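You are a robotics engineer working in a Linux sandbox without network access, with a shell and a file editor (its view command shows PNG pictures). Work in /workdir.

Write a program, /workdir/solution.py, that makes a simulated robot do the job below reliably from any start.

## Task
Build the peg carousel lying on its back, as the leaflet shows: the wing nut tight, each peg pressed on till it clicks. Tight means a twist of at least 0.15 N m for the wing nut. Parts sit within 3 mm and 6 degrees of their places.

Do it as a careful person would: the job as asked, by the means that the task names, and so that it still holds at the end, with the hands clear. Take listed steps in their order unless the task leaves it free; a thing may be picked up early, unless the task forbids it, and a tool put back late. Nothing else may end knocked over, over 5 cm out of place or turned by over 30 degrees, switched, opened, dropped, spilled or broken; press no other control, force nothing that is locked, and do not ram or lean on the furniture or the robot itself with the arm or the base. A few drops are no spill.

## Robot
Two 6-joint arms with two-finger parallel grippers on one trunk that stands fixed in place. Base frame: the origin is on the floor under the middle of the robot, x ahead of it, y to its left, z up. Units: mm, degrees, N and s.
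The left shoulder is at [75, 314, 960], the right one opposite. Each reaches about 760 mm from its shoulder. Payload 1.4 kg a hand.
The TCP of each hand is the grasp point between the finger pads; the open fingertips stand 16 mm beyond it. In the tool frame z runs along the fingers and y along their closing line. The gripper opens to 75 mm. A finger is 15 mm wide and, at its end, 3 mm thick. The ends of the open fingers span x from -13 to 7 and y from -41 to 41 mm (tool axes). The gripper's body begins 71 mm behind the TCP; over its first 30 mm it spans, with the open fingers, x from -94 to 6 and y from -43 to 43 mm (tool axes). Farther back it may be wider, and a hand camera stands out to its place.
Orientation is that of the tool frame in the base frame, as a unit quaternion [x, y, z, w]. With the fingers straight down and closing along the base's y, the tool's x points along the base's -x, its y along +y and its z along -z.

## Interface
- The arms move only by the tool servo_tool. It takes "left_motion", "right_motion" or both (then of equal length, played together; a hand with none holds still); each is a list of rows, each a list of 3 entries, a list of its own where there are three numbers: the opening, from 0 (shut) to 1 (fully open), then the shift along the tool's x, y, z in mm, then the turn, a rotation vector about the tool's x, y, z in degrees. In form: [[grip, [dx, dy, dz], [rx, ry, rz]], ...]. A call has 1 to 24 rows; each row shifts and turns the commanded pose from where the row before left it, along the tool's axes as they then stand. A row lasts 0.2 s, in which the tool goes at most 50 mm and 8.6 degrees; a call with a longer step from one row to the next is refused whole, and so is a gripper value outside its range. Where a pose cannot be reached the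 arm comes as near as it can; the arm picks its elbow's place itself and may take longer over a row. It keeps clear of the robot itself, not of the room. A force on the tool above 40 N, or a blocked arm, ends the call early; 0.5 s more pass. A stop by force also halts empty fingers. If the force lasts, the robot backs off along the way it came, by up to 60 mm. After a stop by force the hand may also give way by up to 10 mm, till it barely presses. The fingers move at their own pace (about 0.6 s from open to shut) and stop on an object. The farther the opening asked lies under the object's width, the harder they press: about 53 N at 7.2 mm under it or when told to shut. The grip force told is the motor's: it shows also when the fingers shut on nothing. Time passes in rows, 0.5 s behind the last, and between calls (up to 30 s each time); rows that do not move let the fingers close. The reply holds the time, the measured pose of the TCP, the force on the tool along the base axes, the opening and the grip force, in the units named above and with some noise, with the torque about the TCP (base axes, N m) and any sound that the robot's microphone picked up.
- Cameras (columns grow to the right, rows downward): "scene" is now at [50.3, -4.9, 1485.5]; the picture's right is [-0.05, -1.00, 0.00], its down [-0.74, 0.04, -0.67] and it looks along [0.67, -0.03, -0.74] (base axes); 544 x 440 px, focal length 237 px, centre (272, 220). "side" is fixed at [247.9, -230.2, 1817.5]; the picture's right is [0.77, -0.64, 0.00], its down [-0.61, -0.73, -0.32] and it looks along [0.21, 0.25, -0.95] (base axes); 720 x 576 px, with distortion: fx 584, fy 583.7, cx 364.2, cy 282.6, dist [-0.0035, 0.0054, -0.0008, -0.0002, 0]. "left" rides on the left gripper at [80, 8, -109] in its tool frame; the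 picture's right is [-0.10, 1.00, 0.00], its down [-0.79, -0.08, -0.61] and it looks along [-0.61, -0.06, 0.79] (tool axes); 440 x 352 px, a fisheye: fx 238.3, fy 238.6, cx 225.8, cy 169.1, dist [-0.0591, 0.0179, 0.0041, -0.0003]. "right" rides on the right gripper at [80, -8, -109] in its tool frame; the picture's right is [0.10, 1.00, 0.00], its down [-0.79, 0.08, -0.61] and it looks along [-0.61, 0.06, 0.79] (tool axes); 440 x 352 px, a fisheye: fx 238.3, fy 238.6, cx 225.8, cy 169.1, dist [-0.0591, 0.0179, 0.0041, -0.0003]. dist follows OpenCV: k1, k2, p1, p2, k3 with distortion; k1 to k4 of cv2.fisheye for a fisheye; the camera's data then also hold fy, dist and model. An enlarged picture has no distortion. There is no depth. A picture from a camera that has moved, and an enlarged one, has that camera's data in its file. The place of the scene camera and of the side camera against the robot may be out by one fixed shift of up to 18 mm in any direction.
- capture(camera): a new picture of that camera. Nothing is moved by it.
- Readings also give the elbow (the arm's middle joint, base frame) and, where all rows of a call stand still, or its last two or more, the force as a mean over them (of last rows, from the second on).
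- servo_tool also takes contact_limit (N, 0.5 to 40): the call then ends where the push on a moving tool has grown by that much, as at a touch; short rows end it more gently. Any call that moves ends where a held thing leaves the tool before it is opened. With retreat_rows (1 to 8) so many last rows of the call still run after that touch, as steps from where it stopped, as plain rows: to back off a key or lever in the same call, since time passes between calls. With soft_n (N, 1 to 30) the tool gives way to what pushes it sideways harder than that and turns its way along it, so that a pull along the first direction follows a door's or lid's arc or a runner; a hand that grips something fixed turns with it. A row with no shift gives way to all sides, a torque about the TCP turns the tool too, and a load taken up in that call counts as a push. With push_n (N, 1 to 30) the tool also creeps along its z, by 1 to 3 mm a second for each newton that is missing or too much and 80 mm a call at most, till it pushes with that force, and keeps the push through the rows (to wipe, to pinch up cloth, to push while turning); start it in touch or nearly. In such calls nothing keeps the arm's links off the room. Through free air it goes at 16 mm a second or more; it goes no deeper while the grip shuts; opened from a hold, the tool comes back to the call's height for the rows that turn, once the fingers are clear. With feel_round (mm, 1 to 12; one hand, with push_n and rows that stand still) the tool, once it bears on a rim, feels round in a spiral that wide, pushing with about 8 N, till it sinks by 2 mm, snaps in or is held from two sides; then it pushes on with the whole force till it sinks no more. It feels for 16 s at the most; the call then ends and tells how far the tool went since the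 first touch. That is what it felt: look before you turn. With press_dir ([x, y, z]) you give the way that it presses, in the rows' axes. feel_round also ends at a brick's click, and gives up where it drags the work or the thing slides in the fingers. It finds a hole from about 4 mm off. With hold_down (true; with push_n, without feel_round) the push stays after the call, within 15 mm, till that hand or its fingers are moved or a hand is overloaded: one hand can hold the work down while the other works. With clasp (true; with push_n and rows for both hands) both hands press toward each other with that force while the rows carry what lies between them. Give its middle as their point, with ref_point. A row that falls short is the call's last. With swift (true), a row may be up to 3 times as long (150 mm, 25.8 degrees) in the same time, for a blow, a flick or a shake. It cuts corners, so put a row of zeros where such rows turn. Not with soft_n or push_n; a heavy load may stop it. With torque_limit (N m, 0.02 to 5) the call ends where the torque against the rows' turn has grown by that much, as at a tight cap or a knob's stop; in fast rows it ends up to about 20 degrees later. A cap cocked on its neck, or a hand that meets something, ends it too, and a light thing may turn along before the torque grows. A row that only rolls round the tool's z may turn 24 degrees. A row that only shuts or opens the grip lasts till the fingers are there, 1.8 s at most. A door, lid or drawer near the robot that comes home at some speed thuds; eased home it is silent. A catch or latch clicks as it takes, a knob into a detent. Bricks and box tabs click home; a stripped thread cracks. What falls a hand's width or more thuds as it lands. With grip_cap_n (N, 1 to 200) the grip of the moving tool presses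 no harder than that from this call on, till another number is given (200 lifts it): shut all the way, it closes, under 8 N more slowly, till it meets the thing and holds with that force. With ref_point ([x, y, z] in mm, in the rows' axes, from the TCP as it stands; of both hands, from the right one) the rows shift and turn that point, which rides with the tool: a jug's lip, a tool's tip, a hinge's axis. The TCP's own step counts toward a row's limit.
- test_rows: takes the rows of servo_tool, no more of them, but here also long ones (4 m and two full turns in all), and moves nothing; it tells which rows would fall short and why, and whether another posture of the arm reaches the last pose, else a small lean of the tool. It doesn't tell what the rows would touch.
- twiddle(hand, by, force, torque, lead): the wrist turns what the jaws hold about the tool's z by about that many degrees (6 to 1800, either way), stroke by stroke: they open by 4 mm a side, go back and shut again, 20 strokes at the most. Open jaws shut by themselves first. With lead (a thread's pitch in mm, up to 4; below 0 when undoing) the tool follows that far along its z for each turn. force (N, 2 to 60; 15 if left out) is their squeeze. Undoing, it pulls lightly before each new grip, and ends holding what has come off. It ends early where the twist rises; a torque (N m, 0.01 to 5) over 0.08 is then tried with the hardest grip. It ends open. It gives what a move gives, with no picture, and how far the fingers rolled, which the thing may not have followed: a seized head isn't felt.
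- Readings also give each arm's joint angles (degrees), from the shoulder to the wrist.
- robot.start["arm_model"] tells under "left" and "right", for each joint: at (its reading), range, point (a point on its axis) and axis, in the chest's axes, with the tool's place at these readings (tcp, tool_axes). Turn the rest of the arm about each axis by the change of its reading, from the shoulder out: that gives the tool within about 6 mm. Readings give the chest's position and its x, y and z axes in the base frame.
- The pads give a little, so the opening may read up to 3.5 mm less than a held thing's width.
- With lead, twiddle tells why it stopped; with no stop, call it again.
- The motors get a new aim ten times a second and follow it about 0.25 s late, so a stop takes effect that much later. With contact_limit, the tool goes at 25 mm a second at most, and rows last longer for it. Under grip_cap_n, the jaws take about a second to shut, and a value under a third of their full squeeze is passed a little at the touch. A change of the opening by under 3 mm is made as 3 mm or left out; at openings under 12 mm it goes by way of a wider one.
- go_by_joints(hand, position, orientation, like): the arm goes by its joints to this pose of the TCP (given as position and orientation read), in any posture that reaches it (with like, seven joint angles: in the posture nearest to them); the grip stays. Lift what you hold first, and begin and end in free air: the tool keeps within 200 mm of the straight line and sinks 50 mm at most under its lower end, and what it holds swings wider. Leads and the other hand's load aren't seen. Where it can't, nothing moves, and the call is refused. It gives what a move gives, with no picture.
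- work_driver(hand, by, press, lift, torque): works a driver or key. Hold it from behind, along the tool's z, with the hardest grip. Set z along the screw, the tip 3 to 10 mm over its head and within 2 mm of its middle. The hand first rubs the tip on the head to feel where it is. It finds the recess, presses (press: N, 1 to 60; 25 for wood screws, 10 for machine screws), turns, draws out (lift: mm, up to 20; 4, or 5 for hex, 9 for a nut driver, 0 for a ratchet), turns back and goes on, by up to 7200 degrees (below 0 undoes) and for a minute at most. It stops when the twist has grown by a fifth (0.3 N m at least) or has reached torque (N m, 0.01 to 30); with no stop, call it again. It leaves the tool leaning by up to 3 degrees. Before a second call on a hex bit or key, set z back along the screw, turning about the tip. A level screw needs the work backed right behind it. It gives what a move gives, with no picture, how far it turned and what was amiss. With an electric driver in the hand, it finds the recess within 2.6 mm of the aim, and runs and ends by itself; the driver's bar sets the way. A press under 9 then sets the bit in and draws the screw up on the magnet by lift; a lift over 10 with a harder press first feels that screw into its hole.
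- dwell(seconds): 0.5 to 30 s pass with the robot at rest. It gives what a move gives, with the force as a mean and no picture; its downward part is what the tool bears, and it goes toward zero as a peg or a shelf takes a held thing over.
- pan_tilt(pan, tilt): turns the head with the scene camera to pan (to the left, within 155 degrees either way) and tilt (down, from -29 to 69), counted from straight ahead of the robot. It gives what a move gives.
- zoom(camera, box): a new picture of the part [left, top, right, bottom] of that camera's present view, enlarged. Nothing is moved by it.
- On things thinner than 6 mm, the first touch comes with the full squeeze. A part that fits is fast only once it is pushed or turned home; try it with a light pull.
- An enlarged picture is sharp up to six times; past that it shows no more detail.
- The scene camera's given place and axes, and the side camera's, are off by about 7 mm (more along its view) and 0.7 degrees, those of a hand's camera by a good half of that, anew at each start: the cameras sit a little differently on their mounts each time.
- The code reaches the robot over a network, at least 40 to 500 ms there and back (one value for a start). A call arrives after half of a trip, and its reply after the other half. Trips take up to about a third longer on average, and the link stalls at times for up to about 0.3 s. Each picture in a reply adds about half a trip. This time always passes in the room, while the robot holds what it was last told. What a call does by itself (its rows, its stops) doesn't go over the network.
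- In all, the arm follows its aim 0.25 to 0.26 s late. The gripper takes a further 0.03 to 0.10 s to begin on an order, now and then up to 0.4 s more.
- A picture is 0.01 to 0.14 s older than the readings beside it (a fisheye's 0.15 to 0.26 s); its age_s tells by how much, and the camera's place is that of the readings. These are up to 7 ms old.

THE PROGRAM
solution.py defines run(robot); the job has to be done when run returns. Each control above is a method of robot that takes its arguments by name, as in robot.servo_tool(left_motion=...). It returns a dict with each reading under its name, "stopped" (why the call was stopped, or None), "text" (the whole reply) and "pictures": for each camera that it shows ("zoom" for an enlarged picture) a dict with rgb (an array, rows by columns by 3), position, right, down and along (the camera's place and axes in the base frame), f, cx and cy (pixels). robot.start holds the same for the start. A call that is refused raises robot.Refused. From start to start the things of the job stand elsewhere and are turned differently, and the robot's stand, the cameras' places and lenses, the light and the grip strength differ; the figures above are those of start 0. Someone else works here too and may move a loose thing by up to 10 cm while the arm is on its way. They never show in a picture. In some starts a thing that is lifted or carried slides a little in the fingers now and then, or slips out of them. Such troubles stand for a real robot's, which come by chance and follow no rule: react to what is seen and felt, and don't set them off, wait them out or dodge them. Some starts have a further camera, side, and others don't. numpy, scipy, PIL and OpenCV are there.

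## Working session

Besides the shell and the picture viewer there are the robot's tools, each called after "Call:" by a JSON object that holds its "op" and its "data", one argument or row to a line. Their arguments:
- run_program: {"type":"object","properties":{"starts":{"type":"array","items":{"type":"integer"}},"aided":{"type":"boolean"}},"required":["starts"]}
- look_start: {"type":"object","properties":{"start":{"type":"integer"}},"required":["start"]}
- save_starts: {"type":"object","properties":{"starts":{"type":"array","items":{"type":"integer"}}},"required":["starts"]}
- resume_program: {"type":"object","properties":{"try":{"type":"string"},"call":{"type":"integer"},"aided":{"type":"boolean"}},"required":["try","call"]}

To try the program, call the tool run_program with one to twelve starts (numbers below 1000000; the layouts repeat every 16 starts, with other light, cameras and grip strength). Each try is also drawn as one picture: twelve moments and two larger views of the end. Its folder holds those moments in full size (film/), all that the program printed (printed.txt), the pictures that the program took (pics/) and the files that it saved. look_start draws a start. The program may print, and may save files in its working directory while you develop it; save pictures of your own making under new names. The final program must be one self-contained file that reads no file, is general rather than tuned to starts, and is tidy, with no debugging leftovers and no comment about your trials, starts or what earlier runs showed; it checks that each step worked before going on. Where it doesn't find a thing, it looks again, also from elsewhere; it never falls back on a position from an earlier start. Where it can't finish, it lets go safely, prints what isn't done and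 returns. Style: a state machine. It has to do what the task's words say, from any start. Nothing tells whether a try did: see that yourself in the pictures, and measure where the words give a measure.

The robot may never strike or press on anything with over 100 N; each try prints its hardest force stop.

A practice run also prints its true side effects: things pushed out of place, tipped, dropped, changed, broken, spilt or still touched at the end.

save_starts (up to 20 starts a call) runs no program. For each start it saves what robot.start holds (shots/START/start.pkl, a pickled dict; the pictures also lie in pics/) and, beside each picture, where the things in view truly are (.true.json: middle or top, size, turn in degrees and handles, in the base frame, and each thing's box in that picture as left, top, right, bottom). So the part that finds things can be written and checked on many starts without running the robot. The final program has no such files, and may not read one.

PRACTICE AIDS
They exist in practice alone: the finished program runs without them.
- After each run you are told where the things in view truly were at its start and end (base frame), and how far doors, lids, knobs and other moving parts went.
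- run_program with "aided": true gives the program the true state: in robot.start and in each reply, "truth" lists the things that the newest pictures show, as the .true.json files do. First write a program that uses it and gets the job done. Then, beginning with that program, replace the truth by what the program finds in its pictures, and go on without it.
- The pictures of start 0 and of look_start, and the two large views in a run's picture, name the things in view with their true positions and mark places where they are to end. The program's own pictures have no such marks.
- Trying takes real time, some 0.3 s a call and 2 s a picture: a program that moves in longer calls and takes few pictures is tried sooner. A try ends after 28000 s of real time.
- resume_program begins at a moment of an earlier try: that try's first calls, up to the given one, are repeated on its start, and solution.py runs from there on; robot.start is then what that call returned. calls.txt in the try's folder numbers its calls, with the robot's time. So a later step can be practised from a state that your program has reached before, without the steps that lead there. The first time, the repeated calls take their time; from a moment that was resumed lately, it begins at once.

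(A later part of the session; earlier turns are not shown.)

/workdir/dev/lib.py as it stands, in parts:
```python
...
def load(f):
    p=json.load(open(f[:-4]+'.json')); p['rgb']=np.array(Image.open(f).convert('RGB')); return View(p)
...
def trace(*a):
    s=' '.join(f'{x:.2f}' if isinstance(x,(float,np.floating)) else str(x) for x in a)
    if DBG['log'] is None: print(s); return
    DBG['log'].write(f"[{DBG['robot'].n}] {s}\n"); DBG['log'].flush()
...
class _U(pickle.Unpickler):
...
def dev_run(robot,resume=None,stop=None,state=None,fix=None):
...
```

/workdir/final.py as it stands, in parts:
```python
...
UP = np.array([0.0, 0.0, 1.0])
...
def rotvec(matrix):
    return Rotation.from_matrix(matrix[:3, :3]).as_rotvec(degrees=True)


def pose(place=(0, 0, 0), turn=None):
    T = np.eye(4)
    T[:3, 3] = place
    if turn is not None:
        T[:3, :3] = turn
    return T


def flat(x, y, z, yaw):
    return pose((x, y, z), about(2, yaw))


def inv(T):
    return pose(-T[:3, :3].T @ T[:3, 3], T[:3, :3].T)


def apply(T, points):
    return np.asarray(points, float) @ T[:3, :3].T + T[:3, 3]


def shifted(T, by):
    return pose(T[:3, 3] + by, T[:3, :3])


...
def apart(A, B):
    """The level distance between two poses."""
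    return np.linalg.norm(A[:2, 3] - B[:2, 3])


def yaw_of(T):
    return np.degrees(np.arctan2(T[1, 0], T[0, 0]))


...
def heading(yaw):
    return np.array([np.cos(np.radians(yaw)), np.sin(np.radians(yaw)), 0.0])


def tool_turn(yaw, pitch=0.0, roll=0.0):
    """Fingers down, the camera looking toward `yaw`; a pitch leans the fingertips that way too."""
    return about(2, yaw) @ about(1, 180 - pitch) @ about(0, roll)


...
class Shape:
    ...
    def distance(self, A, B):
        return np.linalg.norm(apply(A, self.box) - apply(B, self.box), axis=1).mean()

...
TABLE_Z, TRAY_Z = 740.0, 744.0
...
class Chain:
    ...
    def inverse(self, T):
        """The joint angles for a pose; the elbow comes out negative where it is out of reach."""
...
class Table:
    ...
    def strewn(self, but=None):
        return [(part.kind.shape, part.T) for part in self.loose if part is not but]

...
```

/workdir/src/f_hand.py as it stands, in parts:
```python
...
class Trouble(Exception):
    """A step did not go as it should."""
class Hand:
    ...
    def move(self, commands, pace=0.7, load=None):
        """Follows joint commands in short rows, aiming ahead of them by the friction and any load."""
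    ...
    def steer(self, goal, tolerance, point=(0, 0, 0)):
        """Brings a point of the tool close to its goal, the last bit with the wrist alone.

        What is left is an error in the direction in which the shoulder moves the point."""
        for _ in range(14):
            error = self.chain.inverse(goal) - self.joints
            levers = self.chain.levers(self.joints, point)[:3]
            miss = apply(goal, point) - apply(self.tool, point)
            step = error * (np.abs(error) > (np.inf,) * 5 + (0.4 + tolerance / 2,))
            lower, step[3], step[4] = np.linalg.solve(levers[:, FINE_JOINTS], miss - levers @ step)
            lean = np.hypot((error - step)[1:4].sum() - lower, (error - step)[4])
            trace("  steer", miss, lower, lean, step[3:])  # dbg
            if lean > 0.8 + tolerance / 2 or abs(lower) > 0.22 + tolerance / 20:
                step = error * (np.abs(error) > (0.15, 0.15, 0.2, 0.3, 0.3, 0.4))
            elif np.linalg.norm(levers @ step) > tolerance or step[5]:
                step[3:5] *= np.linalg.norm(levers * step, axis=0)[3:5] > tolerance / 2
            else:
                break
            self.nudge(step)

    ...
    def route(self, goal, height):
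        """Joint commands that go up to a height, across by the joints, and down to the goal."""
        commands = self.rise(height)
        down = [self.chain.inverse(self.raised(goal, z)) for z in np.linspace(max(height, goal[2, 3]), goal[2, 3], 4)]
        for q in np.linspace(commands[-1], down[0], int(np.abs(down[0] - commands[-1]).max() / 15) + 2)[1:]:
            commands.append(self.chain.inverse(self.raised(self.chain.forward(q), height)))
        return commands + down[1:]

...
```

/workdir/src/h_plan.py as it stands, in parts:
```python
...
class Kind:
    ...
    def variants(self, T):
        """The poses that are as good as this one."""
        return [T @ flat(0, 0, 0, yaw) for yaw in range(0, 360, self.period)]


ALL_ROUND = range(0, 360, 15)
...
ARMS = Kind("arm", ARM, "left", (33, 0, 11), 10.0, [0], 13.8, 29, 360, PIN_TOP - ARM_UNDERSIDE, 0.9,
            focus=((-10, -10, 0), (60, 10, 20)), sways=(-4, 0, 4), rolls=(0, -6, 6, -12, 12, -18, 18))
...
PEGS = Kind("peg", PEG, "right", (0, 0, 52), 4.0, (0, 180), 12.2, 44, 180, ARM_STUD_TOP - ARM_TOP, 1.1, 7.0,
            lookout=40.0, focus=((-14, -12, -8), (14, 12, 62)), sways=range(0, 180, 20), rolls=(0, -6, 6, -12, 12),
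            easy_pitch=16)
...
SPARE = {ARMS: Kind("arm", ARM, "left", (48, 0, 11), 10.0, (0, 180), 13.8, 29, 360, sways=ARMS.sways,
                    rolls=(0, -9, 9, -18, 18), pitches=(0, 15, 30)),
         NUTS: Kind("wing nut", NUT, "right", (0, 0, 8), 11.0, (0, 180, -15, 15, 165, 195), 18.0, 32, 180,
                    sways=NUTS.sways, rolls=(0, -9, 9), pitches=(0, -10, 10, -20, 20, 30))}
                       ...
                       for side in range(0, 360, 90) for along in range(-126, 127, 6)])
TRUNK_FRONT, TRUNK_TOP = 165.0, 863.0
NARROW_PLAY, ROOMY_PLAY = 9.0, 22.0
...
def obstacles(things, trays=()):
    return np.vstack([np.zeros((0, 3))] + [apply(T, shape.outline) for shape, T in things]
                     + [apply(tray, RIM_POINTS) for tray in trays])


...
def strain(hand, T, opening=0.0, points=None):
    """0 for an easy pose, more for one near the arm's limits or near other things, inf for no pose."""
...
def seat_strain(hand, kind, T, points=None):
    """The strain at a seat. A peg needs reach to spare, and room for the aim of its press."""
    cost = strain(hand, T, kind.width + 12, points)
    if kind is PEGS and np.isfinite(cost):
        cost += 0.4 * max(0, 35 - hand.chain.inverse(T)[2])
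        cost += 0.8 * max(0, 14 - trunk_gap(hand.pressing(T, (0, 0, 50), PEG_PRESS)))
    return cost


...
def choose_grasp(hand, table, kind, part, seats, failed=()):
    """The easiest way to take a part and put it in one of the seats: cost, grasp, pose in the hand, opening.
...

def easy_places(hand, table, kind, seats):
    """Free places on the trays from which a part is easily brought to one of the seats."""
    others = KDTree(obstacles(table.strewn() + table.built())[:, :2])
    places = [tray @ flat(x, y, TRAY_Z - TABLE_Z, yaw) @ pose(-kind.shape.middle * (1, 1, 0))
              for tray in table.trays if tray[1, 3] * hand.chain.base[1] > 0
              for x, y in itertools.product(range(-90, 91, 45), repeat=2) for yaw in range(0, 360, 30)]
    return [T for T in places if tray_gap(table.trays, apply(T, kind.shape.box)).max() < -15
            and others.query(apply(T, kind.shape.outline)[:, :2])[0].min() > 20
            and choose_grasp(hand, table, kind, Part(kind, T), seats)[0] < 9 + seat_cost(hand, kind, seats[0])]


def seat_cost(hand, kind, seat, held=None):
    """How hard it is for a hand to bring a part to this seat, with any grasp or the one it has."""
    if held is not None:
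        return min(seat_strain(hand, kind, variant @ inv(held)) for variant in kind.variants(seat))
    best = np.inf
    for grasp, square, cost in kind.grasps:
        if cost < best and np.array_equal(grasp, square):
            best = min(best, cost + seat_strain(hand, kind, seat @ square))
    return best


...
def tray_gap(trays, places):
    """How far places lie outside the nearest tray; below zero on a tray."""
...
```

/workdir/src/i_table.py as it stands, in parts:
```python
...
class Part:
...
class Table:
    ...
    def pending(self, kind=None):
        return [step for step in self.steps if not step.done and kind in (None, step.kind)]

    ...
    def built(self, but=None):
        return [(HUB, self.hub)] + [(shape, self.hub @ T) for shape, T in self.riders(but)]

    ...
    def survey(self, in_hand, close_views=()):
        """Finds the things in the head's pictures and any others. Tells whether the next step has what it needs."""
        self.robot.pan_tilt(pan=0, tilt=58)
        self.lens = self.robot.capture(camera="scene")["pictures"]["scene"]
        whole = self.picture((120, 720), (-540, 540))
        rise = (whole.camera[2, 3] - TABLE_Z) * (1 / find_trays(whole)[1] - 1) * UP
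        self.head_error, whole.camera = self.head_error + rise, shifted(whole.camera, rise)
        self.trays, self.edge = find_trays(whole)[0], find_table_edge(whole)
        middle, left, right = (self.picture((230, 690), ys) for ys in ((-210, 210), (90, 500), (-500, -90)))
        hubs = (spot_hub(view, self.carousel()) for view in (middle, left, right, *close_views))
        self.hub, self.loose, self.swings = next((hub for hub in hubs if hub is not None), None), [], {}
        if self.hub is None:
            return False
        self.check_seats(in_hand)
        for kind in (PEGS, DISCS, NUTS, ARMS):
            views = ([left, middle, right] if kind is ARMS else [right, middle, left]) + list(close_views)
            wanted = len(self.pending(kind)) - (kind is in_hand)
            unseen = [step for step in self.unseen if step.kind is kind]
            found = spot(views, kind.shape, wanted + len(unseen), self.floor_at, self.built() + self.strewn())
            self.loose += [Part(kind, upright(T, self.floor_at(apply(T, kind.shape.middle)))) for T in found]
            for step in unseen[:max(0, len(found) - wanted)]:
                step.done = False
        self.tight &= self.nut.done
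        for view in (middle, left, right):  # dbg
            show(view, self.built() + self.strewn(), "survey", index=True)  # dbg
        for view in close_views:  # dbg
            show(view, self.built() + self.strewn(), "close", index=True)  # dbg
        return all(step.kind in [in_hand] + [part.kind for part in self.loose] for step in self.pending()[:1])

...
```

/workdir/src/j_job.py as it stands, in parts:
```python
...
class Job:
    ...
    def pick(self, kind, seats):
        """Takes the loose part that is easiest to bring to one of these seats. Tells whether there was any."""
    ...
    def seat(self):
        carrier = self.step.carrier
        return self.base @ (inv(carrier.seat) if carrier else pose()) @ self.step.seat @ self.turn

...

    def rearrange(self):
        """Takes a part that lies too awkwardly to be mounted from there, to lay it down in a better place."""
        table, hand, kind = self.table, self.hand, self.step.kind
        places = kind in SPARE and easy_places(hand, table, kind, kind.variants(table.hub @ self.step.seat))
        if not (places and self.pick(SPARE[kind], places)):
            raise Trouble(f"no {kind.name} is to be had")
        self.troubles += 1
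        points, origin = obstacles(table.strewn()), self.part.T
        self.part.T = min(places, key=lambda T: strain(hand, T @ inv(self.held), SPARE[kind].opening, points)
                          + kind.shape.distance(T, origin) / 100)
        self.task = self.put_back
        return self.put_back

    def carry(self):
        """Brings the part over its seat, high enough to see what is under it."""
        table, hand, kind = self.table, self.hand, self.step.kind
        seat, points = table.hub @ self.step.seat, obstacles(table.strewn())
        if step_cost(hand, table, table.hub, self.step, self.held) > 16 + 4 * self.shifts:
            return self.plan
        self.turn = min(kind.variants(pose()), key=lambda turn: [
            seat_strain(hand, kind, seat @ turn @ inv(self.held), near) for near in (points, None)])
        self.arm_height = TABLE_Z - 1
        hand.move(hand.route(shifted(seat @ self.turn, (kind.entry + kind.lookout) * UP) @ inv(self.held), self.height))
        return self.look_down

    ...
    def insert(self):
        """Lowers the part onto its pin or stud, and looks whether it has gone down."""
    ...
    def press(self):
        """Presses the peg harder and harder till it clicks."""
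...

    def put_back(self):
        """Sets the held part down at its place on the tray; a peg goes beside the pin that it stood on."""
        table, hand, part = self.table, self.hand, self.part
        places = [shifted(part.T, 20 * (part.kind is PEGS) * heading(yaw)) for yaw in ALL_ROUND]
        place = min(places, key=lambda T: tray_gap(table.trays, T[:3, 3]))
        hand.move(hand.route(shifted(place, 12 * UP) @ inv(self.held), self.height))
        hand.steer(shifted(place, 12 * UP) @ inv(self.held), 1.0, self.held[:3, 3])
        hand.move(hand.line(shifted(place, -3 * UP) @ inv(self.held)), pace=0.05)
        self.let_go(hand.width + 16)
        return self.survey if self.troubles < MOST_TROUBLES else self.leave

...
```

```bash
cd /workdir && python - <<'E'
import sys; sys.path.insert(0,'tools'); from ed import *
sub('src/f_hand.py','''            if lean > 0.8 + tolerance / 2 or abs(lower) > 0.22 + tolerance / 20:
                step = error * (np.abs(error) > (0.15, 0.15, 0.2, 0.3, 0.3, 0.4))
            elif''','''            if lean > 0.8 + tolerance / 2:
                step = error * (np.abs(error) > (0.15, 0.15, 0.2, 0.3, 0.3, 0.4))
            elif abs(lower) > 0.22 + tolerance / 20:
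                step[1] = lower
                step[3:5] *= np.abs(step[3:5]) > 0.3
            elif''')
sub('src/h_plan.py','''    """The strain at a seat. A peg needs reach to spare, and room for the aim of its press."""
    cost = strain(hand, T, kind.width + 12, points)
''','''    """The strain at a seat, where an outstretched arm is too coarse. A peg's press needs reach and room to spare."""
    cost = strain(hand, T, kind.width + 12, points) if hand.chain.inverse(T)[2] > LEAST_BEND else np.inf
''')
sub('src/h_plan.py','TRUNK_FRONT, TRUNK_TOP = 165.0, 863.0','TRUNK_FRONT, TRUNK_TOP, LEAST_BEND = 165.0, 863.0, 22.0')
cut('src/j_job.py','    def rearrange(self):','    def carry(self):','''    def rearrange(self):
        """Takes a part that lies too awkwardly to be mounted from there, to lay it down in a better place."""
        kind = self.step.kind
        places = easy_places(self.hand, self.table, self.step)
        if not (places and self.pick(SPARE[kind], places)):
            raise Trouble(f"no {kind.name} is to be had")
        self.troubles += 1
        self.task = self.put_back
        return self.put_back

''')
cut('src/j_job.py','    def put_back(self):','''        hand.move(hand.route(shifted(place, 12 * UP)''','''    def put_back(self):
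        """Sets the held part down on its tray, where the hand reaches well. A peg goes beside the pin it stood on."""
        table, hand, part = self.table, self.hand, self.part
        places = [shifted(part.T, 20 * (part.kind is PEGS) * heading(yaw)) for yaw in ALL_ROUND]
        points = obstacles(table.strewn())
        place = min(easy_places(hand, table, self.step) + places, key=lambda T: (
            min(99, strain(hand, T @ inv(self.held), hand.width + 16, points)) + tray_gap(table.trays, T[:3, 3]) / 50))
''')
E
grep -n "def distance" -A8 src/b_shapes.py; grep -n "self.step = \|self.step," src/j_job.py
```

```text
77:    def distance(self, A, B):
78-        return np.linalg.norm(apply(A, self.box) - apply(B, self.box), axis=1).mean()
79-
80-    def cast(self, origin, rays):
81-        """Distance, face normal and colour where each ray first meets the shape."""
82-        depth = np.full(len(rays), np.inf)
83-        normal = np.zeros((len(rays), 3))
84-        colour = np.full(len(rays), NOTHING)
85-        for solid in self.solids:
20:        self.task = self.step = self.part = self.held = self.base = self.turn = None
318:            self.step, self.task = table.nut, self.reach_nut
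329:            self.step = options[int(np.argmin(costs))]
435:        if step_cost(hand, table, table.hub, self.step, self.held) > 16 + 4 * self.shifts:
```

```bash
cd /workdir && python - <<'E'
import sys; sys.path.insert(0,'tools'); from ed import *
cut('src/h_plan.py','def easy_places(','def seat_cost(','''def free_places(hand, table, kind):
    """Where on the hand's own tray there is room for a part."""
    others = KDTree(obstacles(table.strewn() + table.built())[:, :2])
    places = [tray @ flat(x, y, TRAY_Z - TABLE_Z, yaw) @ pose(-kind.shape.middle * (1, 1, 0))
              for tray in table.trays if tray[1, 3] * hand.chain.base[1] > 0
              for x, y in itertools.product(range(-90, 91, 45), repeat=2) for yaw in range(0, 360, 30)]
    return [T for T in places if tray_gap(table.trays, apply(T, kind.shape.box)).max() < -15
            and others.query(apply(T, kind.shape.outline)[:, :2])[0].min() > 20]


def fetch_cost(hand, table, kind, T):
    """How hard it would be to bring a part from this pose to the next seat for its kind."""
    seats = [seat for step in table.pending(kind)[:1] for seat in kind.variants(table.hub @ step.seat)]
    return choose_grasp(hand, table, kind, Part(kind, T), seats)[0] if seats else np.inf


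def choose_place(hand, table, part, held):
    """Where to set a held part down, in easy reach now and next time. A peg goes beside the pin that it stood on."""
    kind, points = part.kind, obstacles(table.strewn())
    if kind is PEGS:
        places = [shifted(part.T, 20 * heading(yaw)) for yaw in ALL_ROUND]
        options = [(tray_gap(table.trays, T[:3, 3]) / 4, T) for T in places]
    else:
        options = [(kind.shape.distance(T, part.T) / 100, T) for T in [part.T] + free_places(hand, table, kind)]
    options = [(cost + min(99, strain(hand, T @ inv(held), hand.width + 16, points)), T) for cost, T in options]
    options.sort(key=lambda option: option[0])
    return min(options[:40], key=lambda option: option[0] + min(25, fetch_cost(hand, table, kind, option[1])))[1]


''')
cut('src/j_job.py','    def rearrange(self):','    def carry(self):','''    def rearrange(self):
        """Takes a part that lies too awkwardly to be mounted from there, to lay it down in a better place."""
        table, hand, kind = self.table, self.hand, self.step.kind
        most = 9 + seat_cost(hand, kind, table.hub @ self.step.seat)
        places = kind in SPARE and [T for T in free_places(hand, table, kind) if fetch_cost(hand, table, kind, T) < most]
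        if not (places and self.pick(SPARE[kind], places)):
            raise Trouble(f"no {kind.name} is to be had")
        self.troubles += 1
        self.task = self.put_back
        return self.put_back

''')
cut('src/j_job.py','    def put_back(self):','''        hand.move(hand.route(shifted(place, 12 * UP)''','''    def put_back(self):
        """Sets the held part down on its tray."""
        hand, place = self.hand, choose_place(self.hand, self.table, self.part, self.held)
        trace("put back", self.part.T[:2, 3], yaw_of(self.part.T), "at", place[:2, 3], yaw_of(place), hand.chain.inverse(place @ inv(self.held)))  # dbg
''')
sub('src/i_table.py','''        self.hub, self.loose, self.swings = next((hub for hub in hubs if hub is not None), None), [], {}
        if self.hub is None:
            return False
''','''        hub = next((hub for hub in hubs if hub is not None), None)
        if hub is None:
            return False
        self.hub, self.loose, self.swings = hub, [], {}
''')
E
python tools/build.py; grep -n "def put_back" -A12 src/j_job.py
cat > /tmp/q4.py <<'E'
import sys,glob,pickle,time; sys.path.insert(0,'/workdir/dev')
import lib; from lib import *
for d in sorted(x for p in sys.argv[1:] for x in glob.glob(f'/workdir/runs/{p}*')):
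    for f in sorted(glob.glob(d+'/ck_*.pkl')):
        job,name=lib._U(open(f,'rb')).load()
        t=job.table
        if name=='fetch' and job.step.kind is ARMS and len(t.pending(ARMS))<=2:
            seats=ARMS.variants(t.hub@job.step.seat); h=job.hand
            o=[(p,*choose_grasp(h,t,ARMS,p,seats)) for p in t.loose if p.kind is ARMS]
            p,c,g,held,op=min(o,key=lambda o:o[1])
            if g is None: print(d[-12:],f[-8:-4],'NONE',p.T[:2,3]); continue
            s=seats[0]@inv(held)
            msg=''
            if c>8:
                t0=time.time(); t.loose.remove(p); h.width=13; pl=choose_place(h,t,p,held); msg=f'place {pl[:2,3]} {yaw_of(pl):.0f} {h.chain.inverse(pl@inv(held))} fetch {fetch_cost(h,t,ARMS,pl):.1f} {time.time()-t0:.0f}s'
            if c>5: print(d[-12:],f[-8:-4],p.T[:2,3],'%.1f'%c,op,rotvec(g@pose(turn=tool_turn(0).T)),'elbow %.0f %.0f'%(h.chain.inverse(p.T@g)[2],h.chain.inverse(s)[2]),msg)
E
python /tmp/q4.py 060 050 051 2>&1 | tail -50
```

```text
/workdir/final.py 2037 lines; long: [1822]
undefined []
unused [] attrs []
618:    def put_back(self):
619-        """Sets the held part down on its tray."""
620-        hand, place = self.hand, choose_place(self.hand, self.table, self.part, self.held)
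621-        trace("put back", self.part.T[:2, 3], yaw_of(self.part.T), "at", place[:2, 3], yaw_of(place), hand.chain.inverse(place @ inv(self.held)))  # dbg
622-        hand.move(hand.route(shifted(place, 12 * UP) @ inv(self.held), self.height))
623-        hand.steer(shifted(place, 12 * UP) @ inv(self.held), 1.0, self.held[:3, 3])
624-        hand.move(hand.line(shifted(place, -3 * UP) @ inv(self.held)), pace=0.05)
625-        self.let_go(hand.width + 16)
626-        return self.survey if self.troubles < MOST_TROUBLES else self.leave
627-
628-    def recover(self):
629-        """After a trouble: keeps a part that is still held for one more look round, else frees the hand."""
630-        hand, self.slack, self.crooked = self.hand, 0.0, []
050_start145 0226 [595.1 289.3] 6.5 29 [ 6.  -8.   0.4] elbow 42 32 
050_start146 0265 [575.8 263.7] 7.9 35.8 [18. -0.  0.] elbow 60 44 
050_start147 0212 [630.7 412.6] 8.4 35.8 [18. -0.  0.] elbow 43 68 place [565.9 410.8] -87 [ 3.9 69.3 31.  80.6  0.1 89.8] fetch 1.1 0s
050_start148 0224 [594.  278.2] 6.4 35.8 [ 11.8 -27.9   2.9] elbow 44 36 
050_start148 0265 [638.6 276.4] 13.7 35.8 [18.  -7.9  1.3] elbow 27 35 place [527.  276.2] -90 [-8.6 60.1 48.3 74.2  8.3 79.5] fetch 0.8 0s
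050_start149 0214 [633.3 305. ] 7.9 35.8 [18. -0.  0.] elbow 47 55 
050_start150 0193 [593.2 242.7] 5.2 35.8 [  5.8 -34.    1.8] elbow 44 40 
050_start150 0228 [634.1 247.9] 9.8 35.8 [18. -0.  0.] elbow 38 28 place [567.8 290.8] -90 [-9.6 66.3 36.2 75.7  0.  78.1] fetch 1.7 0s
050_start151 0227 [494.7 185.5] 5.8 29 [  0. -16.   0.] elbow 66 36 
050_start152 0221 [540.9 413.6] 6.3 29 [0. 0. 0.] elbow 56 61 
050_start152 0256 [326.8 446.3] 8.7 29 [-6. -0. -0.] elbow 116 93 place [362.8 433.9] -69 [  9.1  32.1 102.9  46.1  -2.5  79. ] fetch 0.0 0s
050_start153 0279 [411.5 222.4] 5.9 29 [  0. -34.   0.] elbow 106 32 
050_start153 0322 [619.5 278.4] 9.6 35.8 [18. -0.  0.] elbow 31 31 place [580.2 262.4] -105 [-12.4  67.6  33.9  78.    0.4  91.5] fetch 1.7 0s
050_start160 0223 [636.4 369.8] 10.9 35.8 [18. -0.  0.] elbow 38 78 place [524.9 377.3] -93 [-0.  57.6 54.7 71.4 -0.2 92.9] fetch 3.1 0s
051_start147 0241 [630.8 412.3] 7.7 35.8 [18. -0.  0.] elbow 43 65 
051_start151 0250 [496.7 185.2] 5.8 29 [  0. -16.   0.] elbow 66 38 
051_start152 0196 [541.8 415.7] 6.4 29 [0. 0. 0.] elbow 55 60 
051_start152 0225 [327.5 446.6] 8.7 29 [-6. -0. -0.] elbow 115 92 place [363.7 434.9] -69 [  9.3  32.5 102.3  46.4  -2.5  79.2] fetch 0.0 0s
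051_start155 0243 [425.4 275.8] 5.2 29 [  0. -22.   0.] elbow 96 33 
051_start155 0272 [640.9 250.6] 7.6 35.8 [18. -0.  0.] elbow 41 47 
051_start156 0305 [561.3 367.5] 7.9 35.8 [18. -0.  0.] elbow 58 71 
051_start158 0245 [642.7 254.8] 7.6 35.8 [18. -0.  0.] elbow 44 45 
051_start159 0208 [360.2 227. ] 5.2 29 [  0. -25.   0.] elbow 110 36 
051_start159 0242 [576.5 218.9] 7.6 29 [ 6.  -8.   0.4] elbow 34 39 
051_start160 0196 [419.6 384. ] 6.3 29 [0. 0. 0.] elbow 95 79 
051_start160 0243 [636.5 369.6] 9.8 35.8 [18. -0.  0.] elbow 39 75 place [526.  377.2] -93 [ 0.  57.6 54.5 71.3  0.  93.2] fetch 2.2 0s
051_start161 0233 [594.  285.8] 6.3 29 [ 6.  -8.   0.4] elbow 43 37 
051_start162 0243 [575.  263.7] 7.9 35.8 [18. -0.  0.] elbow 61 48 
060_start148 0205 [593.4 278. ] 6.1 35.8 [ 11.8 -24.9   2.6] elbow 45 32 
060_start148 0315 [637.2 276.7] 12.4 35.8 [18.  -7.9  1.3] elbow 30 40 place [525.6 276.5] -90 [-8.5 59.3 49.9 73.1  8.5 79.4] fetch 1.5 0s
060_start150 0203 [592.3 243.1] 5.2 35.8 [  5.8 -34.    1.8] elbow 45 40 
060_start150 0240 [635.7 243.5] 8.0 35.8 [18. -0.  0.] elbow 36 31 
060_start153 0295 [618.5 281.7] 13.2 35.8 [18. -0.  0.] elbow 32 23 place [579.3 264.2] -105 [-12.4  67.1  34.9  77.7   0.   91.5] fetch 5.0 1s
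060_start180 0200 [592.9 278.2] 6.4 35.8 [ 11.8 -27.9   2.9] elbow 45 35 
060_start180 0239 [636.4 276. ] 13.2 35.8 [18. -0.  0.] elbow 24 33 place [525.4 274.5] -90 [-11.7  61.8  46.   76.    0.4  76.3] fetch 0.5 0s
```

```bash
cd /workdir && python - <<'E'
import sys; sys.path.insert(0,'tools'); from ed import *
sub('src/h_plan.py','''        options = [(kind.shape.distance(T, part.T) / 100, T) for T in [part.T] + free_places(hand, table, kind)]
''','''        options = [(apart(T, pose(hand.chain.base)) / 60, T) for T in [part.T] + free_places(hand, table, kind)]
''')
sub('src/j_job.py','''        most = 9 + seat_cost(hand, kind, table.hub @ self.step.seat)
        places = kind in SPARE and [T for T in free_places(hand, table, kind) if fetch_cost(hand, table, kind, T) < most]
''','''        most = 9 + seat_cost(hand, kind, table.hub @ self.step.seat)
        places = free_places(hand, table, kind) if kind in SPARE else []
        places = [T for T in places if fetch_cost(hand, table, kind, T) < most]
''')
E
python tools/build.py; python /tmp/q4.py 060 050 | grep place; grep -n "STATE carry" runs/060_start180/log.txt | head -8; grep -n "STATE carry" runs/060_start153/log.txt | head -9
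cat > solution.py <<'E'
import sys; sys.path.insert(0,'/workdir/dev')
from lib import *
def run(robot):
    dev_run(robot, resume=('060_start153',307), state='put_back', stop=lambda job,name: not job.table.pending(ARMS))
E
ls runs/060_start153/ck_030*
```

```text
/workdir/final.py 2038 lines; long: []
undefined []
unused [] attrs []
050_start147 0212 [630.7 412.6] 8.4 35.8 [18. -0.  0.] elbow 43 68 place [432.3 309.9] 3 [ 1.9 52.2 64.7 63.9  0.1 -2.2] fetch 0.9 0s
050_start148 0265 [638.6 276.4] 13.7 35.8 [18.  -7.9  1.3] elbow 27 35 place [433.2 317.4] -0 [ 2.6 47.8 72.7 55.3  0.7  0.7] fetch 0.8 0s
050_start150 0228 [634.1 247.9] 9.8 35.8 [18. -0.  0.] elbow 38 28 place [429.1 287. ] -0 [-1.4 49.3 69.8 59.1  0.  -3.8] fetch 1.7 0s
050_start152 0256 [326.8 446.3] 8.7 29 [-6. -0. -0.] elbow 116 93 place [318.1 307.1] -9 [ -2.2  32.1 103.   46.1  -2.5   7.7] fetch 0.0 0s
050_start153 0322 [619.5 278.4] 9.6 35.8 [18. -0.  0.] elbow 31 31 place [410.3 266.3] 15 [ -1.6  46.3  75.9  57.3   0.4 -17.7] fetch 1.7 0s
050_start160 0223 [636.4 369.8] 10.9 35.8 [18. -0.  0.] elbow 38 78 place [426.4 288.6] -3 [-2.  53.5 62.5 67.6 -0.2  1. ] fetch 3.1 0s
060_start148 0315 [637.2 276.7] 12.4 35.8 [18.  -7.9  1.3] elbow 30 40 place [431.9 317.8] -0 [ 2.8 47.3 73.7 54.5  1.   0.7] fetch 1.5 0s
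060_start153 0295 [618.5 281.7] 13.2 35.8 [18. -0.  0.] elbow 32 23 place [409.4 268.1] 15 [ -1.5  46.3  75.9  57.4   0.  -17.6] fetch 5.0 1s
060_start180 0239 [636.4 276. ] 13.2 35.8 [18. -0.  0.] elbow 24 33 place [431.6 315.7] -0 [ 2.3 55.2 59.2 69.4  0.4  0.2] fetch 0.5 0s
50:[48] STATE carry
96:[83] STATE carry
139:[115] STATE carry
180:[146] STATE carry
251:[211] STATE carry
323:[270] STATE carry
376:[317] STATE carry
416:[348] STATE carry
71:[73] STATE carry
123:[114] STATE carry
162:[145] STATE carry
208:[181] STATE carry
275:[244] STATE carry
345:[309] STATE carry
438:[389] STATE carry
480:[423] STATE carry
790:[825] STATE carry
runs/060_start153/ck_0309.pkl
```

```bash
cd /workdir && sed -i "s/,307)/,309)/" solution.py && cat solution.py
```

```text
import sys; sys.path.insert(0,'/workdir/dev')
from lib import *
def run(robot):
    dev_run(robot, resume=('060_start153',309), state='put_back', stop=lambda job,name: not job.table.pending(ARMS))
```

Call:
{"op": "resume_program", "data": {
  "try": "060_start153",
  "call": 309,
  "aided": true
}}

```text
start 153: the program ran to its end; ended at 666 s after 77 calls; force stops 0; side effects: none; picture: runs/063_start153/film.png
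truly, at the start (base frame, mm): carousel hub middle [543.0, -87.0, 761.0], turned 22.0 degrees; carousel arm middle [424.0, 153.0, 758.0], turned -75.0 degrees; carousel arm middle [465.0, 165.0, 758.0], turned -75.0 degrees; carousel arm middle [507.0, 176.0, 758.0], turned -75.0 degrees; carousel arm middle [558.0, 179.0, 758.0], turned -79.0 degrees; carousel arm middle [590.0, 199.0, 758.0], turned -75.0 degrees; carousel arm middle [631.0, 211.0, 758.0], turned -75.0 degrees; locking disc middle [586.0, -301.0, 749.0], turned -86.0 degrees; swivel peg middle [424.0, -288.0, 781.0], turned -86.0 degrees; swivel peg middle [430.0, -363.0, 781.0], turned -86.0 degrees; swivel peg middle [436.0, -438.0, 781.0], turned -86.0 degrees; swivel peg middle [494.0, -283.0, 781.0], turned -86.0 degrees; swivel peg middle [500.0, -357.0, 781.0], turned -86.0 degrees; swivel peg middle [506.0, -432.0, 781.0], turned -86.0 degrees; wing nut middle [594.0, -405.0, 755.0], turned -86.0 degrees; peg tray middle [515.0, -356.0, 746.0], turned -86.0 degrees
truly, at the end (base frame, mm): carousel hub middle [419.0, -58.0, 761.0], turned 25.0 degrees; carousel arm middle [497.0, -62.0, 754.0], turned 25.0 degrees; carousel arm middle [378.0, -53.0, 754.0], turned 146.0 degrees; carousel arm middle [441.0, -23.0, 754.0], turned 85.0 degrees; carousel arm middle [493.0, -130.0, 754.0], turned -33.0 degrees; carousel arm middle [431.0, -161.0, 754.0], turned -92.0 degrees; carousel arm middle [372.0, -121.0, 754.0], turned -155.0 degrees; locking disc middle [586.0, -301.0, 749.0], turned -86.0 degrees; swivel peg middle [424.0, -288.0, 781.0], turned -86.0 degrees; swivel peg middle [430.0, -363.0, 781.0], turned -86.0 degrees; swivel peg middle [436.0, -438.0, 781.0], turned -86.0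 degrees; swivel peg middle [494.0, -283.0, 781.0], turned -86.0 degrees; swivel peg middle [500.0, -357.0, 781.0], turned -86.0 degrees; swivel peg middle [506.0, -432.0, 781.0], turned -86.0 degrees; wing nut middle [594.0, -405.0, 755.0], turned -86.0 degrees; peg tray middle [515.0, -356.0, 746.0], turned -86.0 degrees
real 69 s, cpu 14 s
```

```bash
cd /workdir && grep -v -E "steer|reset|SWING" runs/063_*/log.txt | cut -c1-170
```

```text
[309] STATE put_back
[309] put back [618.4 281.8] -75.85 at [409.7 267.9] 15.00 [ -1.4  47.1  74.7  58.7   0.3 -17.3]
[317] STATE survey
[324] hub 1.49 0.88 445 [0.1 1.6 0.3] [-0.7  0.4 -2.6]
[325] seated [(1, 0.91), (1, 0.92), (1, 0.91), (1, 0.91), (1, 0.92), (0, 0.2), (0, 0.28), (0, 0.35), (0, 0.25), (0, 0.09), (0, 0.09), (0, 0.07), (0, 0.23), (0, 0.01)]
[325] swings [nan nan nan nan nan nan]
[325] spot 2 [0.89, 0.91, 0.91, 0.94, 0.95, 0.96]
[325] spot 3 [0.86]
[325] spot 1 [0.94]
[325] spot 4 [0.99]
[325] STATE plan
[325] plan arm [inf] [438.4 -95.9] 87.40 site [438. -93.] 35.00 edge 326.00
[325] STATE locate
[330] sight 0.64 693 raw [ 0.3  1.5 -0.2] now [0.1 1.8] -0.27 zero [-0.   0.2 -0.1 -2.1  0.6  1. ]
[330] STATE shift_hub
[330] shift right [438.6 -94.1] 87.13 to [438. -90.] 87.13 grasp [0. 0. 0.]
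[333] sight 0.65 636 raw [-1.3  1.5  0.1] now [-1.2  1.3] 0.21 zero [-0.   0.2 -0.1 -2.1  0.6  1.1]
[337] descent hub 60.10 [2.2 2.3 1.5] [-1.1  0.6  0. ] [-0.1  0.2  0.   0.5 -0.  -0.1]
[338] grasp error [1.2 1.4 1.7] [-0.3  0.3 -0. ]
[339] width 6.90
[344] sight 0.68 634 raw [-1.3  0.1  0.5] now [-1.2  0. ] -0.60 zero [-0.   0.3  0.  -2.3  0.7  1.1]
[344] hub off target [-2.2  1.5] -0.88
[344] STATE plan
[344] plan arm [3.5] [436.4 -92.2] 86.25 site [438. -90.] 45.46 edge 326.12
[346] STATE locate
[351] sight 0.78 634 raw [ 3.3 -3.8  2.7] now [ 4. -1.] -0.96 zero [ 0.1  0.8  1.6 -2.4 -0.3  1. ]
[351] STATE fetch
[354] sight 0.99 244 raw [-8.3  1.3 -0.7] now [-8.   1.3] -1.61 zero [ 0.1  0.9  1.6 -2.6 -0.4  0.9]
[354] grasp arm [407.6 267.7] 3.68 35.80 [0. 0. 0.]
[356] sight 0.83 252 raw [-1.2 -0.4  2.2] now [-1.2 -0.4] 0.16 zero [ 0.1  0.8  1.5 -2.5 -0.4  0.9]
[360] descent arm 76.40 [ 1.2  1.  -0.6] [ 0.2  0.4 -0.1] [ 0.1 -0.  -0.1  0.5 -0.1 -0. ]
[361] grasp error [-0.2  0.7 -0.5] [-0.1 -0.1 -0.1]
[362] width 13.00
[362] STATE carry
[364] STATE look_down
[366] held 0.96 101 [-0.1  0.2  0.9] [0.3 0.2 0.5]
[368] hub fit 0.79 494
[368] measure off [-3.2 -6.3 36.2] [-0.1  1.   0.8] base 741.53 [0.8 0.2] TRUE [-3.1 -6.9 34. ] tilt 1 zero [ 0.1  1.2  1.5 -2.6 -0.4  0.9]
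[368] STATE align
[377] held 0.98 101 [ 0.  -0.1 -0.1] [-0.2 -0.  -0. ]
[378] hub fit 0.70 470
[378] measure off [-0.3  2.8 15.7] [ 0.7 -0.1  0.2] base 741.68 [0.8 0.1] TRUE [-1.1  3.  15. ] tilt 1 zero [ 0.1  1.2  1.5 -2.6 -0.4  0.9]
[378] landing [-0.   0.7] [ 0.2 -0.2  0.2]
[378] STATE insert
[379] entered [-0.1 -3.8  1.1] [-5.3  7.5  0.6]
[381] held 0.94 90 [ 0.  -0.   0.1] [-0.1 -0.3 -0.1]
[382] hub fit 0.77 469
[382] measure off [-0.  -0.3  2.4] [-0.9 -0.6  1.2] base 741.30 [0.9 0.2] TRUE [-0.5 -0.6  2. ] tilt 1 zero [ 0.1  1.2  1.5 -2.6 -0.4  0.9]
[382] force [-1.5  2.3 -0.1]
[382] STATE release
[386] released 0.98 248 [ 0.5  0.9 -2.6] [ 0.   1.3 -1.2]
[386] STATE plan
```

```bash
cd /workdir && python - <<'E'
import sys; sys.path.insert(0,'tools'); from ed import *
sub('src/h_plan.py','''    cost = strain(hand, T, kind.width + 12, points) if hand.chain.inverse(T)[2] > LEAST_BEND else np.inf
    if kind is PEGS and np.isfinite(cost):
        cost += 0.4 * max(0, 35 - hand.chain.inverse(T)[2])
''','''    elbow = hand.chain.inverse(T)[2]
    cost = strain(hand, T, kind.width + 12, points) + max(0, 26 - elbow)
    if kind is PEGS and np.isfinite(cost):
        cost += 0.4 * max(0, 35 - elbow)
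''')
sub('src/h_plan.py','TRUNK_FRONT, TRUNK_TOP, LEAST_BEND = 165.0, 863.0, 22.0','TRUNK_FRONT, TRUNK_TOP = 165.0, 863.0')
sub('src/j_job.py','self.held) > 16 + 4 * self.shifts:','self.held) > (16 if kind is PEGS else 12) + 4 * self.shifts:')
E
python tools/build.py
cat > solution.py <<'E'
import sys; sys.path.insert(0,'/workdir/dev')
from lib import *
def run(robot):
    dev_run(robot)
E
```

```text
/workdir/final.py 2039 lines; long: []
undefined []
unused [] attrs []
```

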